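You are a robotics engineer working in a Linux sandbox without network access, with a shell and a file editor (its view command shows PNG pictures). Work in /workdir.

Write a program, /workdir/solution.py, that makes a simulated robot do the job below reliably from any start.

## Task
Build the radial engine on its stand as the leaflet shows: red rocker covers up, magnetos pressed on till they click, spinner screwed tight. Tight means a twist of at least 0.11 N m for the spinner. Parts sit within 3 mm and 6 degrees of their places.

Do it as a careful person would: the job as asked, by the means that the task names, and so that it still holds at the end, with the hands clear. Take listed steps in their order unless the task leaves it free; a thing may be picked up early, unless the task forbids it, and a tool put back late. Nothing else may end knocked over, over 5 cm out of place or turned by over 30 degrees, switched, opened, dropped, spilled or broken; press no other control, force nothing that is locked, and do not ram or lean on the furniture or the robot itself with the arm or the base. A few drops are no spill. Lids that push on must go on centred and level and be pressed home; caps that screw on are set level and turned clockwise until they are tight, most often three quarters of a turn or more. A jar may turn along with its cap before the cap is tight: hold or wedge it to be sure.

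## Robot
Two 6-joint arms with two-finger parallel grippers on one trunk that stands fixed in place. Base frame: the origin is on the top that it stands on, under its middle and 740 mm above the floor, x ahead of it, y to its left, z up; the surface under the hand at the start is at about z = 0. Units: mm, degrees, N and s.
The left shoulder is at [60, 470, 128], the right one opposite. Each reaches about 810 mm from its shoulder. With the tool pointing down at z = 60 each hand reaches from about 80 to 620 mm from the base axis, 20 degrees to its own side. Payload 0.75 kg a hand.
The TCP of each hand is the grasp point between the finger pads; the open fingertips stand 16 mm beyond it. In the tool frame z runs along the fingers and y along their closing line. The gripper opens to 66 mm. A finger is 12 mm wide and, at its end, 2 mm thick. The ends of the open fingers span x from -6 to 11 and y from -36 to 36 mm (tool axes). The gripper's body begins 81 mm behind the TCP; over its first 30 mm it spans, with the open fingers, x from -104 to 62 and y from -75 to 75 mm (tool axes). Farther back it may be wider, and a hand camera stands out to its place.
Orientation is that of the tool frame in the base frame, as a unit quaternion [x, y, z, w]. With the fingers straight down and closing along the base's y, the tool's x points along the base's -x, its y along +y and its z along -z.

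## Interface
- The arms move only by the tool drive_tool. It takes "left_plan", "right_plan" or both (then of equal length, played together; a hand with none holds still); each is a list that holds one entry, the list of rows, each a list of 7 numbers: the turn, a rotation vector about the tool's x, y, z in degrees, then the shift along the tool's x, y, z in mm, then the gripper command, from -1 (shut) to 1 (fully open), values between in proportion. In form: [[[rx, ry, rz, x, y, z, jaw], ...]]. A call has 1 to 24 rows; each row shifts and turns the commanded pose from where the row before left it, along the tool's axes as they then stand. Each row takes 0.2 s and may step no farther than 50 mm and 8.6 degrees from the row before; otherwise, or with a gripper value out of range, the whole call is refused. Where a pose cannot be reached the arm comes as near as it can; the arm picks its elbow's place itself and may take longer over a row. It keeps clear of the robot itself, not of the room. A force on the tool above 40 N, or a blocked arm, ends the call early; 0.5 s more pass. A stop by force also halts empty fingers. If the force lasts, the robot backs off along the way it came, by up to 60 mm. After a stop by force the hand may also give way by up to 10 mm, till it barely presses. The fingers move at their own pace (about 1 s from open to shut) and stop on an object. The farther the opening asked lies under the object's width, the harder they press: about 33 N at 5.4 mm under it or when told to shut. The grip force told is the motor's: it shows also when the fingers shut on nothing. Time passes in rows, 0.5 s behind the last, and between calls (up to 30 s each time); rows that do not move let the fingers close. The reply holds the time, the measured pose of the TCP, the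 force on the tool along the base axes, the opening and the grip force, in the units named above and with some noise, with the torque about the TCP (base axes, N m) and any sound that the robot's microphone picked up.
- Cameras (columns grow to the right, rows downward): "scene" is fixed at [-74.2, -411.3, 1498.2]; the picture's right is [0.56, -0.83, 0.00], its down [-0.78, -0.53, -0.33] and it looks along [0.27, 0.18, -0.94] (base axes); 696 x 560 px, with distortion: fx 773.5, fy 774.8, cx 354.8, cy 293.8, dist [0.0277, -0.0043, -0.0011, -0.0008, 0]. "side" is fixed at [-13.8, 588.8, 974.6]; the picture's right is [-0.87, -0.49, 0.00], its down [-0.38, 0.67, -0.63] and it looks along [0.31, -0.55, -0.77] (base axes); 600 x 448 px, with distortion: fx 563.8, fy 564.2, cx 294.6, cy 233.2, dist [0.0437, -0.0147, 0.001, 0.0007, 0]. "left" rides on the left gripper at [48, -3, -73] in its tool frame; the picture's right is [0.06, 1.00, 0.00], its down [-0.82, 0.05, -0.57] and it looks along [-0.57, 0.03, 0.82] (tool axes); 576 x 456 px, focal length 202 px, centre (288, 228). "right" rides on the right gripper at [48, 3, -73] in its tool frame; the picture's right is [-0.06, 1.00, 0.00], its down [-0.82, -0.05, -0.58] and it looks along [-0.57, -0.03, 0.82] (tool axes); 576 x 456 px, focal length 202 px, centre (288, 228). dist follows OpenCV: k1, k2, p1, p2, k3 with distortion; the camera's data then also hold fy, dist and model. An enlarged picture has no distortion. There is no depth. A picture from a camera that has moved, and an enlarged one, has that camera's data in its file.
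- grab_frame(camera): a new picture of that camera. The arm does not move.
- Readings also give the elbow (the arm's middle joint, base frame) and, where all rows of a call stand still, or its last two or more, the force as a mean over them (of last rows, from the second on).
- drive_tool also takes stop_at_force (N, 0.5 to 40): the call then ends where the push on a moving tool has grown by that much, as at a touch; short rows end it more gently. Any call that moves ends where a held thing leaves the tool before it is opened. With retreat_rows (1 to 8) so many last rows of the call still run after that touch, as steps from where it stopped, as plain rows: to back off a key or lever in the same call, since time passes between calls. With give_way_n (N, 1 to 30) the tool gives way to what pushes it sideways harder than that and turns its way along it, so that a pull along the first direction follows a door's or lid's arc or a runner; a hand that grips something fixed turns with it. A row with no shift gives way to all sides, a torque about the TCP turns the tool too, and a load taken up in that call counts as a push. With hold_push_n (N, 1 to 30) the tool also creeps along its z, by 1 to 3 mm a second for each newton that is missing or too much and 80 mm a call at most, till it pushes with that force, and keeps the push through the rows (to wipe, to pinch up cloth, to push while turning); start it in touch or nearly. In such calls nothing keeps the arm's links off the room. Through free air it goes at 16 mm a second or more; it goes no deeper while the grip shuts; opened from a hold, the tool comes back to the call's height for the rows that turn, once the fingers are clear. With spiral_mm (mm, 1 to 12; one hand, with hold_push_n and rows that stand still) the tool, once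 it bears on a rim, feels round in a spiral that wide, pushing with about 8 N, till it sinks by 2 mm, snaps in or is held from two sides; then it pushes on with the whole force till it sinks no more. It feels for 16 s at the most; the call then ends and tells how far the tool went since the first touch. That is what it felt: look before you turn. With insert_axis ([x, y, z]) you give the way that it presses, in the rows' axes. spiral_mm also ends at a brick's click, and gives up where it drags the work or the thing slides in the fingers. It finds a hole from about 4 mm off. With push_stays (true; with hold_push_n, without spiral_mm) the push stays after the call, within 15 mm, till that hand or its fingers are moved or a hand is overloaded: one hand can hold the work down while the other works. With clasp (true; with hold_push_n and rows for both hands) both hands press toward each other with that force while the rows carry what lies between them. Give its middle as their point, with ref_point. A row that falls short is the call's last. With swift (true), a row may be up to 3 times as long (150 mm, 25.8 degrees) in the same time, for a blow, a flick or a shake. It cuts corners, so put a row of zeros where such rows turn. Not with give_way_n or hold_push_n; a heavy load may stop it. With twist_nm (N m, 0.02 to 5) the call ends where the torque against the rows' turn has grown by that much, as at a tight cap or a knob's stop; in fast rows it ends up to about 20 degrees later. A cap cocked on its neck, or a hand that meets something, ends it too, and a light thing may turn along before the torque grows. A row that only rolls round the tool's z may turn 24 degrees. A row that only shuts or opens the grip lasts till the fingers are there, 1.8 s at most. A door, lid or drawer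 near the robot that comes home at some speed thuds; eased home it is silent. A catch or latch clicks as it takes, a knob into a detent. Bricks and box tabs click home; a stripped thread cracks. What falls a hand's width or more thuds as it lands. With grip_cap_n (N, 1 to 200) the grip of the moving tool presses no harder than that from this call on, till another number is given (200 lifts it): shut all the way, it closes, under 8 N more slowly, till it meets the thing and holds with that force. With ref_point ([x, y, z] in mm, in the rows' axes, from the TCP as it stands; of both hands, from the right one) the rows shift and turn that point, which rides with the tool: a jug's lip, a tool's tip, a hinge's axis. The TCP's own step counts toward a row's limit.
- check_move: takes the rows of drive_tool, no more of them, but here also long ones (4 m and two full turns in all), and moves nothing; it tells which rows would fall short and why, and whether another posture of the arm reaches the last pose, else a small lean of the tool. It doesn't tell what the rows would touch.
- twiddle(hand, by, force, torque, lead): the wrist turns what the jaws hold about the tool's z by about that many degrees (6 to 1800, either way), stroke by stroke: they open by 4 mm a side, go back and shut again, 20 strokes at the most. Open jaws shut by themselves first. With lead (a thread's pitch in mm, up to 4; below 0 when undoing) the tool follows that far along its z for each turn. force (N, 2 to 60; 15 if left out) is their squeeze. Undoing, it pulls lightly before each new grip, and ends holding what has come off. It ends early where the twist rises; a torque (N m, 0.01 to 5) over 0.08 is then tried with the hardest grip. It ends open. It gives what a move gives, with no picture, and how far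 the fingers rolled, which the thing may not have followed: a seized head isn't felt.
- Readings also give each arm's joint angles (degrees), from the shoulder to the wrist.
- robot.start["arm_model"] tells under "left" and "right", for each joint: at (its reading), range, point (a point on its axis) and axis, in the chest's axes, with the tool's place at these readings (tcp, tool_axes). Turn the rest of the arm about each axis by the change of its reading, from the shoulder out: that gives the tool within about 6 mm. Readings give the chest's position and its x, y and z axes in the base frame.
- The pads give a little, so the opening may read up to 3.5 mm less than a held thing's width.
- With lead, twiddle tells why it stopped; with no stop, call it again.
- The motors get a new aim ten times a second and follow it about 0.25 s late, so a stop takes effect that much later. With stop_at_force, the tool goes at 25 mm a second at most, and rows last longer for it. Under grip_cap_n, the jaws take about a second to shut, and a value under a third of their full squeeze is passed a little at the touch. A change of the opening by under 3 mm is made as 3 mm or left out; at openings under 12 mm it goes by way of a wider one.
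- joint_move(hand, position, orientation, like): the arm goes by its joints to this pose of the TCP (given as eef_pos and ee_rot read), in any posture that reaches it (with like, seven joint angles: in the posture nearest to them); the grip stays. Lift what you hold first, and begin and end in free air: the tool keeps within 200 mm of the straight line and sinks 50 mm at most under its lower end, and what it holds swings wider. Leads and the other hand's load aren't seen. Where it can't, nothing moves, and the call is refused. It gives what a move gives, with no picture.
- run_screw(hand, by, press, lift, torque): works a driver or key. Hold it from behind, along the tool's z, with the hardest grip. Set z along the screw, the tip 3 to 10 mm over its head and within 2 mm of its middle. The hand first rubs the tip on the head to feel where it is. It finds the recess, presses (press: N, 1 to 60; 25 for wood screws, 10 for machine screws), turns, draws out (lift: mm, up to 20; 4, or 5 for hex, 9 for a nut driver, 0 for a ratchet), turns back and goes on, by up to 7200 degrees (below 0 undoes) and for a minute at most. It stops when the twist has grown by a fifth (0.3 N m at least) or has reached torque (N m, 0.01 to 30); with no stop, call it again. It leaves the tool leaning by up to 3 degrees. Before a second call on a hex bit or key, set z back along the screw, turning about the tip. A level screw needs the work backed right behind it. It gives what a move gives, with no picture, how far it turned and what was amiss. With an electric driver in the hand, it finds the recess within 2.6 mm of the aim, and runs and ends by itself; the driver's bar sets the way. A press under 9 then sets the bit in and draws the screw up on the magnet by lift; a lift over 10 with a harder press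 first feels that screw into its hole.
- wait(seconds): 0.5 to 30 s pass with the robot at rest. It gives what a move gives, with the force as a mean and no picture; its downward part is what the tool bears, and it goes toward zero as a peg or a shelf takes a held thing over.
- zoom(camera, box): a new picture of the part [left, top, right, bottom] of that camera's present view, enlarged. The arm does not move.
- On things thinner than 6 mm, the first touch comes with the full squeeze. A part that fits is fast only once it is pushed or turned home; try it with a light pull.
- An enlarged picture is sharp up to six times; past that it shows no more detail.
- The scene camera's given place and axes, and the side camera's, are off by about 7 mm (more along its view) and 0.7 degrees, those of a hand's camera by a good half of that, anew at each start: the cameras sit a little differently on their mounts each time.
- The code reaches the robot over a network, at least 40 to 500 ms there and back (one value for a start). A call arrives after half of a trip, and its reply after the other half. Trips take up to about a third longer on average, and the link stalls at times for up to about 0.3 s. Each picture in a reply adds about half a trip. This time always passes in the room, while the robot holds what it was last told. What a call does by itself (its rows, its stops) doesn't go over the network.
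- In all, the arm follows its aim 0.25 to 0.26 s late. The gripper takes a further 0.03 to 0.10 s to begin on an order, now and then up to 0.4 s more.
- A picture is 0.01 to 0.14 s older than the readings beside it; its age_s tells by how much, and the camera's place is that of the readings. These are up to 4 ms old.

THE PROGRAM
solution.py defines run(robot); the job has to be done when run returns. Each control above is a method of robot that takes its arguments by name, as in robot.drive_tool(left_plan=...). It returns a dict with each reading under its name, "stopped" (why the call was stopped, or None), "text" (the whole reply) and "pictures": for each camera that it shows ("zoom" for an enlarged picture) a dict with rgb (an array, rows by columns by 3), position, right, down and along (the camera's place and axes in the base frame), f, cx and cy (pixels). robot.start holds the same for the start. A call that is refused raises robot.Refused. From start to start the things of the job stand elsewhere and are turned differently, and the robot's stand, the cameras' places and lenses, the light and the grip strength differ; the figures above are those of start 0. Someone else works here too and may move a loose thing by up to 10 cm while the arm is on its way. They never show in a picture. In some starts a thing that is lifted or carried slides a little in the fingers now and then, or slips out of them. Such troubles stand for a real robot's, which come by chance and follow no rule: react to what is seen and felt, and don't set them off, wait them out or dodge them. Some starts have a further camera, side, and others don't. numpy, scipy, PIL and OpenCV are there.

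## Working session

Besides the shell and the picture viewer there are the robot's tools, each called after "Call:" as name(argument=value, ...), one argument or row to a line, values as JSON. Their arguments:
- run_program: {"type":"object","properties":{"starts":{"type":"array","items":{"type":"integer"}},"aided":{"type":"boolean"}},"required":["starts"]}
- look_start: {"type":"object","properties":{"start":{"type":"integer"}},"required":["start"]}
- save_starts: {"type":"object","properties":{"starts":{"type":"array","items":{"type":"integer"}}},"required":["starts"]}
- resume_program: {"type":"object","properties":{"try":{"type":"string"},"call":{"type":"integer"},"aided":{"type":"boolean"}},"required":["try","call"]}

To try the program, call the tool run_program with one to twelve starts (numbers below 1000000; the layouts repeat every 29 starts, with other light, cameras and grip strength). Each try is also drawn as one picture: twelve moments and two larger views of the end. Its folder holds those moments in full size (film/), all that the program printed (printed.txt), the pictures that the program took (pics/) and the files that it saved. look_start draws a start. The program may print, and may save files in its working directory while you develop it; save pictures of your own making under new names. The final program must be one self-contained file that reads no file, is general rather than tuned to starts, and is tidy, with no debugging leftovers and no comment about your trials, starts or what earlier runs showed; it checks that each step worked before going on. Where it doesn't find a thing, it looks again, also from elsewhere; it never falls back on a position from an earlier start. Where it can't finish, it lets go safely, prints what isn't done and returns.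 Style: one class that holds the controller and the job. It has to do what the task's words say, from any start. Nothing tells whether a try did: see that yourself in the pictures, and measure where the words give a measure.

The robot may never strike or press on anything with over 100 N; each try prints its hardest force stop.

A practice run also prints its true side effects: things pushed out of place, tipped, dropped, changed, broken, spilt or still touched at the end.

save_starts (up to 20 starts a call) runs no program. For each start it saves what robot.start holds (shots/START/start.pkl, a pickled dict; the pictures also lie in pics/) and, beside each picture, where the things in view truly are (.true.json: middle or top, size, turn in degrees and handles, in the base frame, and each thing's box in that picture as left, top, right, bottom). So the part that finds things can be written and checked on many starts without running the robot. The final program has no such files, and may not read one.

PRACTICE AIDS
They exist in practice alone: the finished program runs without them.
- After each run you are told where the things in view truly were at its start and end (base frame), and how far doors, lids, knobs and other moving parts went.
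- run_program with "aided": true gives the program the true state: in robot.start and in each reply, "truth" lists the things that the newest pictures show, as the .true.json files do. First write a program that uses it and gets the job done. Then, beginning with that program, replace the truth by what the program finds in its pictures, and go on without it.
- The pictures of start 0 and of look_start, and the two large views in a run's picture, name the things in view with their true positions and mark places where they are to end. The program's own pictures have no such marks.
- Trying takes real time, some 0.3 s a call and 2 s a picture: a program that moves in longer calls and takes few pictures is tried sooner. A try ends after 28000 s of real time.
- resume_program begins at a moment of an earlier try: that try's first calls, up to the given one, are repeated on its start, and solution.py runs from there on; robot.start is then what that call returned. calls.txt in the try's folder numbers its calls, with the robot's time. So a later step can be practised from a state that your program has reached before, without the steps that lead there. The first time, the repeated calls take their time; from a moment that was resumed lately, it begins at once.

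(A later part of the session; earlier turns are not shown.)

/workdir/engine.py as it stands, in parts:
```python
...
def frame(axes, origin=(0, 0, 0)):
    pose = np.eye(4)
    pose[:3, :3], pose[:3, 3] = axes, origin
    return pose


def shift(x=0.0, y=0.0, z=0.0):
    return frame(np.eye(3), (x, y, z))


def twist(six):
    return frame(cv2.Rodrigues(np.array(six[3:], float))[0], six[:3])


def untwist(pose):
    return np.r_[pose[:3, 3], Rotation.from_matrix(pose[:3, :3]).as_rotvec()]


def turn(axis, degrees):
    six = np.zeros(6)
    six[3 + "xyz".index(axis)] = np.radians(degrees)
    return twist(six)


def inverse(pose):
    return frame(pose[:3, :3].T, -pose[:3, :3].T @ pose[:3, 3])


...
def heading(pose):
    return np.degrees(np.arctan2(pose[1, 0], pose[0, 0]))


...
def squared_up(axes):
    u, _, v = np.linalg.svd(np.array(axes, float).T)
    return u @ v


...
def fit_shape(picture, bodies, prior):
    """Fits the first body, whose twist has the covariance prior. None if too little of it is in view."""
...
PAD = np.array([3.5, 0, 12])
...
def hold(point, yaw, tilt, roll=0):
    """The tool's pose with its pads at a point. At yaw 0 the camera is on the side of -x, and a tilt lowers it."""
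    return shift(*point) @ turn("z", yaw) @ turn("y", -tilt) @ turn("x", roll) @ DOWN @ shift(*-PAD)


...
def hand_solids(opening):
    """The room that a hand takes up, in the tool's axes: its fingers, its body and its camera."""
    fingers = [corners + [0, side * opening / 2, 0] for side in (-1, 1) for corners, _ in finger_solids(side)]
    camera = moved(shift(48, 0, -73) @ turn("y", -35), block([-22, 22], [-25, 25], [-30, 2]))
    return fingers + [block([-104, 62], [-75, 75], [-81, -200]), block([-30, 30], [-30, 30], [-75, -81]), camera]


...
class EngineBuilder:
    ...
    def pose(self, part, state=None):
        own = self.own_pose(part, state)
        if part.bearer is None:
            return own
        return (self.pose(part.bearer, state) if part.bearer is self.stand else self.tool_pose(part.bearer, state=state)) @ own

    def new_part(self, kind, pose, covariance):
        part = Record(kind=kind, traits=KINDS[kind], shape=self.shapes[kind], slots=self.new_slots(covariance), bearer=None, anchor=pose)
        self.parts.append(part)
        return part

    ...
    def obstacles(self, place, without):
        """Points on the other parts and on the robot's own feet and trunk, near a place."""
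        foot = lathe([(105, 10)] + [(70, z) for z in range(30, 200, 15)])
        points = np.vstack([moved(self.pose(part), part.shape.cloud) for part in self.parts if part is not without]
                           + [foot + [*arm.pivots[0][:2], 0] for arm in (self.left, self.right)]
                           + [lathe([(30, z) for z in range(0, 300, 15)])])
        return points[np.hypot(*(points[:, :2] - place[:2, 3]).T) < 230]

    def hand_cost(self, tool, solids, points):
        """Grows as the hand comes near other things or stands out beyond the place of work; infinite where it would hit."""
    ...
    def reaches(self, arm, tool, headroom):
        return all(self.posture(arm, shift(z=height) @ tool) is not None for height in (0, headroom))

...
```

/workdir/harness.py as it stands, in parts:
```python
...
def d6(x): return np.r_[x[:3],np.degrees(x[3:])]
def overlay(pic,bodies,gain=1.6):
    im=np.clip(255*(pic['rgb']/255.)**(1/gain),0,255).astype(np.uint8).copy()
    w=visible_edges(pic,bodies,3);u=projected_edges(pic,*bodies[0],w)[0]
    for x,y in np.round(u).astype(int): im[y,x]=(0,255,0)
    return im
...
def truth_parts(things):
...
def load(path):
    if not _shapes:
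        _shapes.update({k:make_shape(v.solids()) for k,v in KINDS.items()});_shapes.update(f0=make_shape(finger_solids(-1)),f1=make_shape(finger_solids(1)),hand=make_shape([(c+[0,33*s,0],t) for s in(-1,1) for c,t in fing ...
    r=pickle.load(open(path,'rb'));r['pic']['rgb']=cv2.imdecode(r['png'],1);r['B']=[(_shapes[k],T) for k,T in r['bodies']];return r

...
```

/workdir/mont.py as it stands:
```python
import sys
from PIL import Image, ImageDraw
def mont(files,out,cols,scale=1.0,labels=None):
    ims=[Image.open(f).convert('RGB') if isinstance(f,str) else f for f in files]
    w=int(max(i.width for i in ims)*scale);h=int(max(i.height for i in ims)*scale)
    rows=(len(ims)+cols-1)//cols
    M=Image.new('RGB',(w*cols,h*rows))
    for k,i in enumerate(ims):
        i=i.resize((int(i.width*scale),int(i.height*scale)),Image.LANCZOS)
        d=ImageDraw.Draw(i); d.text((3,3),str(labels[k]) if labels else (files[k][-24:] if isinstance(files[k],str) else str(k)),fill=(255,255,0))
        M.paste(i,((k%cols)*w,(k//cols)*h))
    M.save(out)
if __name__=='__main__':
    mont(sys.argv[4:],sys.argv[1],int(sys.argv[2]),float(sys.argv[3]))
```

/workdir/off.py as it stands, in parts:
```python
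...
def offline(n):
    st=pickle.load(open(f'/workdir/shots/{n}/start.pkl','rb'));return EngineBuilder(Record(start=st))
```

View /workdir/v/a.png

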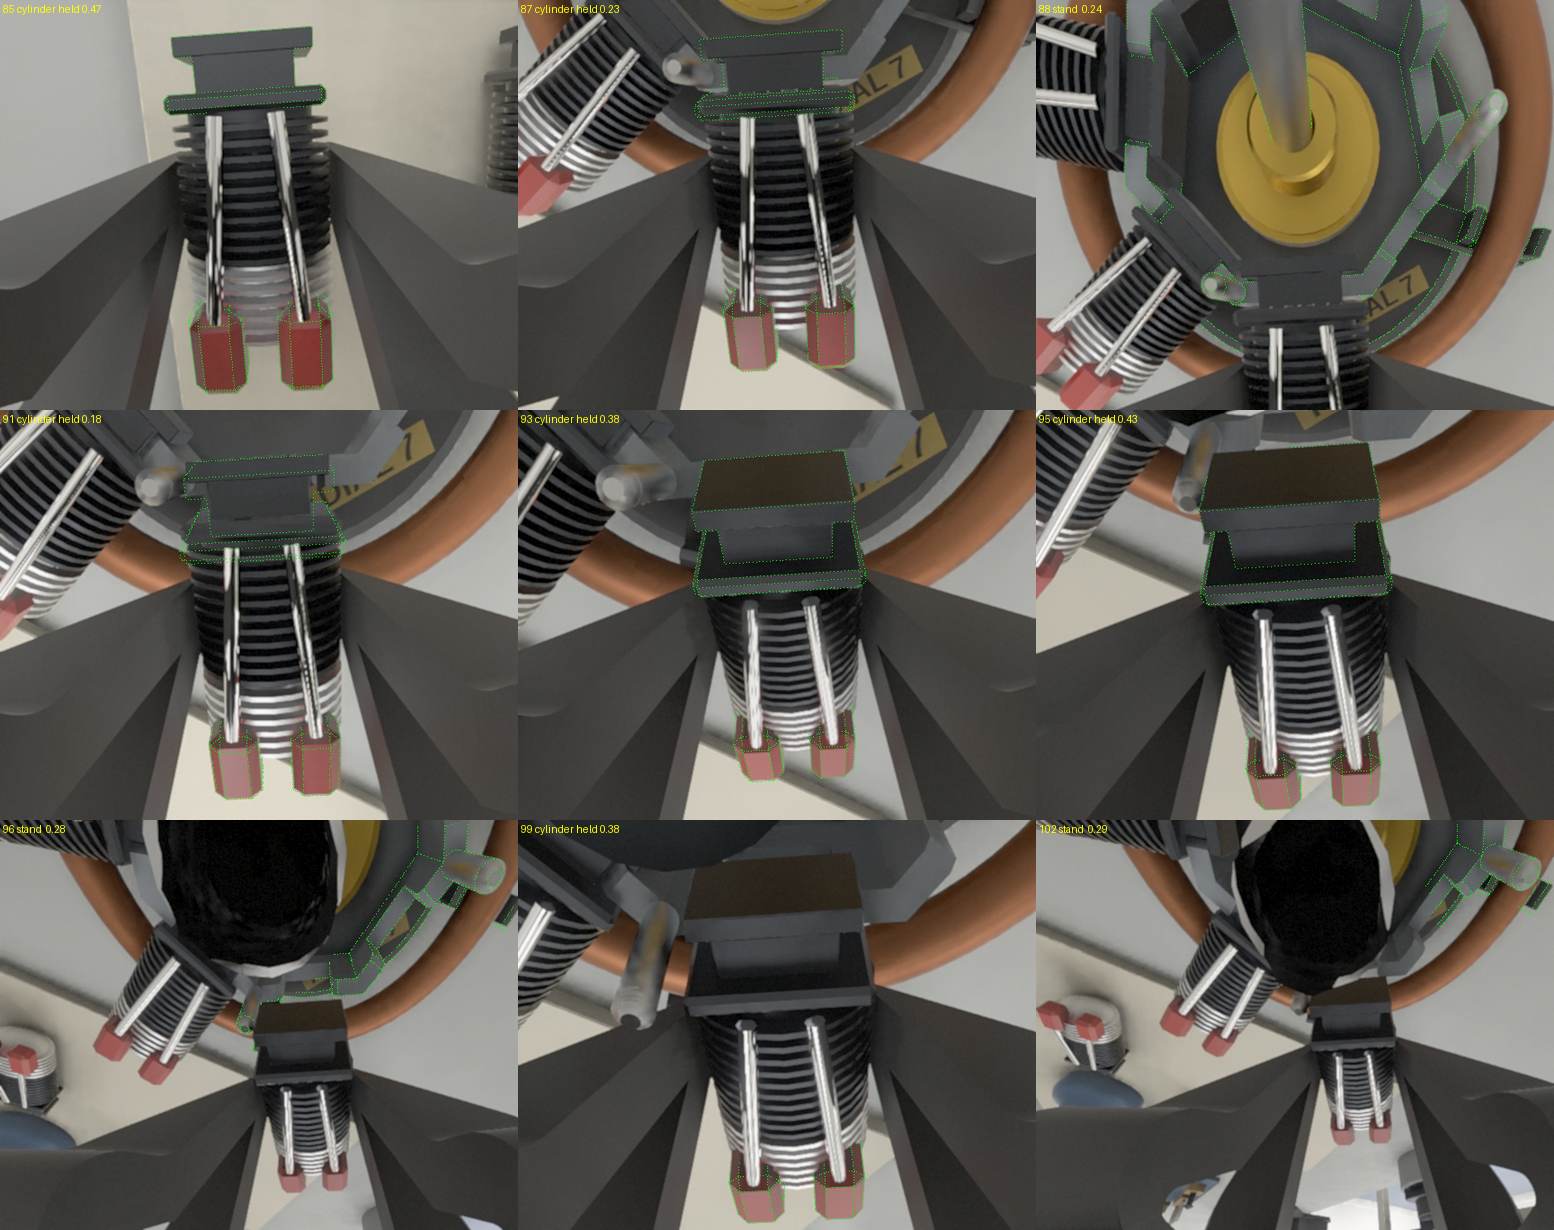

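```bash
cd /workdir; cat > t8.py <<'E'
from harness import *
import glob
def adj(T):
    R,p=T[:3,:3],T[:3,3];A=np.zeros((6,6));A[:3,:3]=A[3:,3:]=R;A[:3,3:]=np.cross(p,R.T).T;return A
side=1
across, along = np.array([-0.0603 * side, 0.9982, 0]), np.array([-0.5735, -0.0347 * side, 0.8184])
mount=frame(squared_up([across, np.cross(along, across), along]), (47.8, 2.9 * side, -72.3))
run=glob.glob('runs/'+sys.argv[1])[0]
for i in eval(sys.argv[2]):
    r=load(f'{run}/fits/{i:03d}.pkl');B=r['B']
    inhand=mount@B[0][1];A=adj(inverse(inhand)@shift(*PAD))
    for name,sd in (('plane',[4,.3,4,1,7,1]),('wide',[7,.5,7,2,14,2])):
        P=A@np.diag(np.r_[sd[:3],np.radians(sd[3:])]**2)@A.T
        f=fit_shape(r['pic'],B,P)
        print(i,name,'was %.2f now %.2f'%(r['fit']['score'],f.score),d6(untwist(shift(*-PAD)@inhand@twist(f.twist)@inverse(inhand)@shift(*PAD))))
E
python3 t8.py 024_start0 "[85,87,91,93]"
```

```text
85 plane was 0.47 now 0.46 [ 0.03 -1.31 -0.01 -1.31  0.05 -0.79]
85 wide was 0.47 now 0.47 [ 0.03 -1.42 -0.01 -1.01  0.06 -0.65]
87 plane was 0.23 now 0.22 [ 2.28 -0.12  2.09  0.67  8.58  0.53]
87 wide was 0.23 now 0.22 [ 2.27 -0.17  2.11  0.8   8.57  0.58]
91 plane was 0.18 now 0.23 [-0.94 -0.03  1.63  0.38 -0.25  0.31]
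91 wide was 0.18 now 0.23 [-0.96 -0.1   1.64  0.6  -0.28  0.38]
93 plane was 0.38 now 0.38 [ 1.32  0.08  0.21 -0.27 23.23 -0.15]
93 wide was 0.38 now 0.38 [ 1.32  0.08  0.21 -0.27 23.24 -0.15]
```

```bash
cd /workdir; cat > t9.py <<'E'
from harness import *
from PIL import Image
from mont import mont
ims=[];lab=[]
for i in (85,86,87):
    r=load(f'runs/024_start0/fits/{i:03d}.pkl');B=r['B'];B[0]=(B[0][0],B[0][1]@twist(r['fit']['twist']))
    ims.append(Image.fromarray(overlay(r['pic'],B,2.0)).crop((140,0,440,456)));lab.append(str(i));print(r['pic']['f'],r['pic']['cx'],r['pic']['cy'])
mont(ims,'v/a.png',3,1.8,lab)
E
python3 t9.py
```

```text
517.8 291.8 279.2
502.2 302.9 278.9
502.2 302.9 278.9
```

View /workdir/v/a.png

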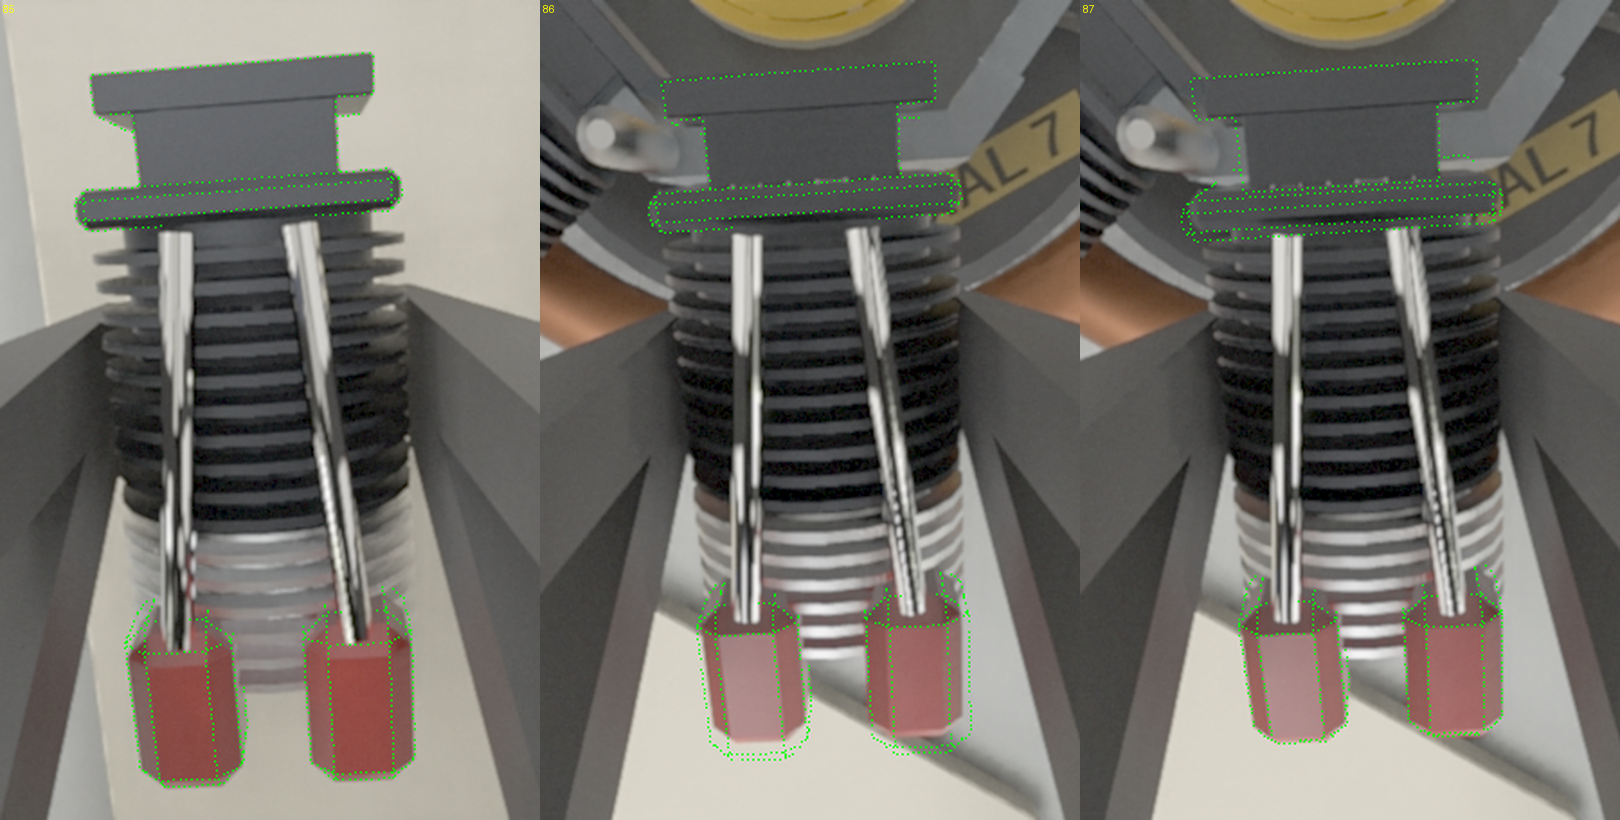

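```bash
cd /workdir; python3 - <<'E'
import re,glob
for f in sorted(glob.glob('runs/02[0-4]*/printed.txt')):
    cur=[];kind=''
    for l in open(f):
        if l.startswith(('STEP','PICK')): kind=l.split()[2]
        if l.startswith('in hand'): cur=[]
        m=re.match(r'   s .*\| *(\S+) +(\S+) +(\S+) \|.*F \[(.*)\]',l)
        if m: cur.append((float(m[3]),eval(m[4])[2]))
        if l.startswith('slid'):
            if kind=='cylinder' or not kind: print(f[5:16],kind,l.split()[1],' '.join('%.0f:%.0f'%c for c in cur[-13:]))
            cur=[]
E
```

```text
024_start0/ cylinder True 0:-1 -0:-1 -0:0 -0:2 -0:2 -0:4 0:5 0:3 -0:4 -0:4 -0:5 -0:4 0:8
024_start0/ cylinder True -1:-1 -0:2 -1:4 -1:5 -1:5 -1:5 -0:1 -0:-1 -0:4 -0:3 -0:5 -0:5 -0:5
024_start0/ cylinder True 0:5 0:5 0:4 0:4 0:6 0:6 0:-1 0:-1 0:4 0:4 0:5 0:4 0:7
024_start0/ cylinder False -0:2 -0:3 0:4 -0:9 -0:6 -0:11 1:15 1:14 1:9 -0:17 -0:22 -0:23 0:25
024_start0/ cylinder False -0:4 -0:5 0:3 0:5 -0:4 0:5 0:5 0:5 -0:5 -0:4 0:6 -0:12 -0:17
024_start0/ cylinder False 0:4 0:4 0:6 0:5 -0:4 -0:3 -0:4 -0:6 0:8 0:18 -2:16
024_start0/ cylinder False 0:1 0:-0 -0:-1 -0:4 -0:4 0:5 0:5 -0:3 0:5 0:8 -0:17
024_start24 cylinder True -0:3 -0:2 0:4 0:4 -0:2 -0:-0 0:4 0:4 0:4 -0:5 -0:3 0:5 0:6
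024_start24 cylinder True -0:4 -0:5 0:4 0:3 0:-0 0:1 0:-0 0:4 0:4 0:3 0:4 0:9 0:11
024_start24 cylinder True 0:4 -0:4 -0:4 0:3 -0:2 -0:2 -0:4 -0:4 -0:4 0:4 0:4 0:6
024_start24 cylinder True -0:4 0:3 -0:4 0:4 0:4 -0:10 0:12 0:4 0:4 0:3 0:4 -1:6 -1:10
024_start24 cylinder True -0:5 0:3 -0:4 -0:5 -0:5 -0:4 -0:5 -0:5 0:4 -0:6 -0:6 -0:10
024_start24 cylinder True 0:2 0:3 -0:4 -0:5 0:4 0:6 0:5 0:5 -0:5 -0:5 -0:4 -0:9 -0:10
024_start24 cylinder True 0:5 -0:4 0:3 0:5 -0:4 0:7 0:11 1:14 0:13 -0:4 -0:4 -0:5 0:11
```

```bash
cd /workdir; cat off.py; cat > t10.py <<'E'
from off import *
for n in eval(sys.argv[1]):
    b=offline(n);things={}
    for c in b.reply['pictures']:
        for t in json.load(open(f'shots/{n}/pics/000_{c}.true.json'))['things']: things[(t['name'],tuple(t['centre']))]=t
    for k,T in truth_parts(things.values()):
        p=b.new_part(k,T,np.eye(6)*1e-6)
        if k=='stand': b.stand=p
    places=np.array([b.pose(p)[:2,3] for p in b.parts]);b.area=Record(front=places[:,0].max()+25,right=min(places[:,1].min()-15,-595))
    print(n,'stand',b.pose(b.stand)[:2,3].round(),round(heading(b.pose(b.stand))),'front',round(b.area.front),[tuple(b.pose(p)[:2,3].round().astype(int).tolist()) for p in b.parts if p.kind=='cylinder'])
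    part=[p for p in b.parts if p.kind=='cylinder'][0]
    for a in NOTCHES:
        there=b.pose(b.stand)@turn('z',a)@shift(58,0,48);pts=b.obstacles(there,part);sol=[(c,ConvexHull(c).equations) for c in hand_solids(34)]
        row=[]
        for yaw,tilt in ((0,-12),(0,-18),(0,-24),(0,-32),(180,-8),(180,0),(180,8),(180,14),(180,24)):
            tool=there@hold((-4,0,11),yaw,tilt)
            row.append('%5.1f%s'%(b.hand_cost(tool,sol,pts),' ' if b.reaches(b.right,tool,42) else 'X'))
        print('   %4.0f'%heading(there),' '.join(row))
E
python3 t10.py "[4,19,7,12]"
```

```text
from harness import *
def offline(n):
    st=pickle.load(open(f'/workdir/shots/{n}/start.pkl','rb'));return EngineBuilder(Record(start=st))
4 stand [ 406. -173.] -88 front 489 [(216, -7), (200, 86), (281, 4), (265, 97), (346, 15), (330, 108), (411, 26)]
      2  15.8   23.0   35.9X  74.7X   inf    2.0    0.6    0.9    7.5 
     53   7.5    9.7X  16.8X  28.3X   inf    2.0    0.6    0.5    0.6X
    105   4.2    0.5    0.6    0.6    inf    3.1    1.3    0.7    0.5 
    156   4.1    0.5    0.6    0.6    inf    2.6    1.2    0.7    0.5 
   -152   4.1    0.5    0.6    0.6    inf    3.0    1.2    0.6    0.5 
   -101   4.2    0.5    0.6    0.6    inf    2.0    1.3    0.7    0.5 
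    -49  11.0   14.3   23.1   36.6    inf    2.0    0.6    0.5    1.2 
19 stand [ 335. -158.] -94 front 481 [(245, -1), (231, 92), (310, 9), (297, 102), (376, 18), (362, 111), (441, 28)]
     -4   4.1    0.5    0.6    7.0    inf    2.0    0.6    0.5    0.5 
     47   3.6    0.5    0.6    0.6X   infX   2.0X   0.6X   0.5X   0.5X
     99   4.2    0.5    0.6    0.6    inf    3.1    1.3    0.7    0.5 
    150   4.1    0.5    0.6    0.6    inf    2.6    1.2    0.7    0.5 
   -158   4.1    0.5    0.6    0.6    inf    3.0    1.2    0.6    0.5 
   -107   4.2    0.5    0.6    0.6    inf    2.0    1.3    0.7    0.5 
    -55   4.2    0.5    0.6    0.6    inf    2.0    0.6    0.5    0.5 
7 stand [ 395. -183.] -104 front 473 [(201, 39), (220, 131), (265, 25), (285, 117), (330, 12), (349, 104), (395, -2)]
    -14  28.6   39.6   55.9   98.8    inf    2.0    0.6    1.8   10.6 
     37  24.3   33.4   47.3X  67.1X   infX   2.0X   0.6X   0.9X   5.7X
     89   4.2    0.5    0.6    0.6    inf    3.1    1.3    0.7    0.5 
    140   4.1    0.5    0.6    0.6    inf    2.6    1.2    0.7    0.5 
   -168   4.1    0.5    0.6    0.6    inf    3.0    1.2    0.6    0.5 
   -117   4.2    0.5    0.6    0.6    inf    2.0    1.3    0.7    0.5 
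    -65   4.2    1.5    4.2   10.0    inf    2.0    0.6    0.5    0.5 
12 stand [ 403. -199.] -111 front 463 [(201, -41), (169, 47), (263, -19), (231, 69), (325, 3), (294, 92), (387, 25)]
    -21  52.7   68.5   89.2  136.0    inf    2.0    2.5    7.6   22.2 
     30  49.9   65.1   84.7X 119.7X   inf    2.0    2.6X   7.0X  19.1X
     82   4.2    0.5    0.6    0.6    inf    3.1    1.3    0.7    0.5 
    133   4.1    0.5    0.6    0.6    inf    2.6    1.2    0.7    0.5 
   -175   4.1    0.5    0.6    0.6    inf    3.0    1.2    0.6    0.5 
   -124   4.2    0.5    0.6    0.6    inf    2.0    1.3    0.7    0.5 
    -72   4.2    1.6    4.1    9.5    inf    2.0    0.6    0.5    0.5 
```

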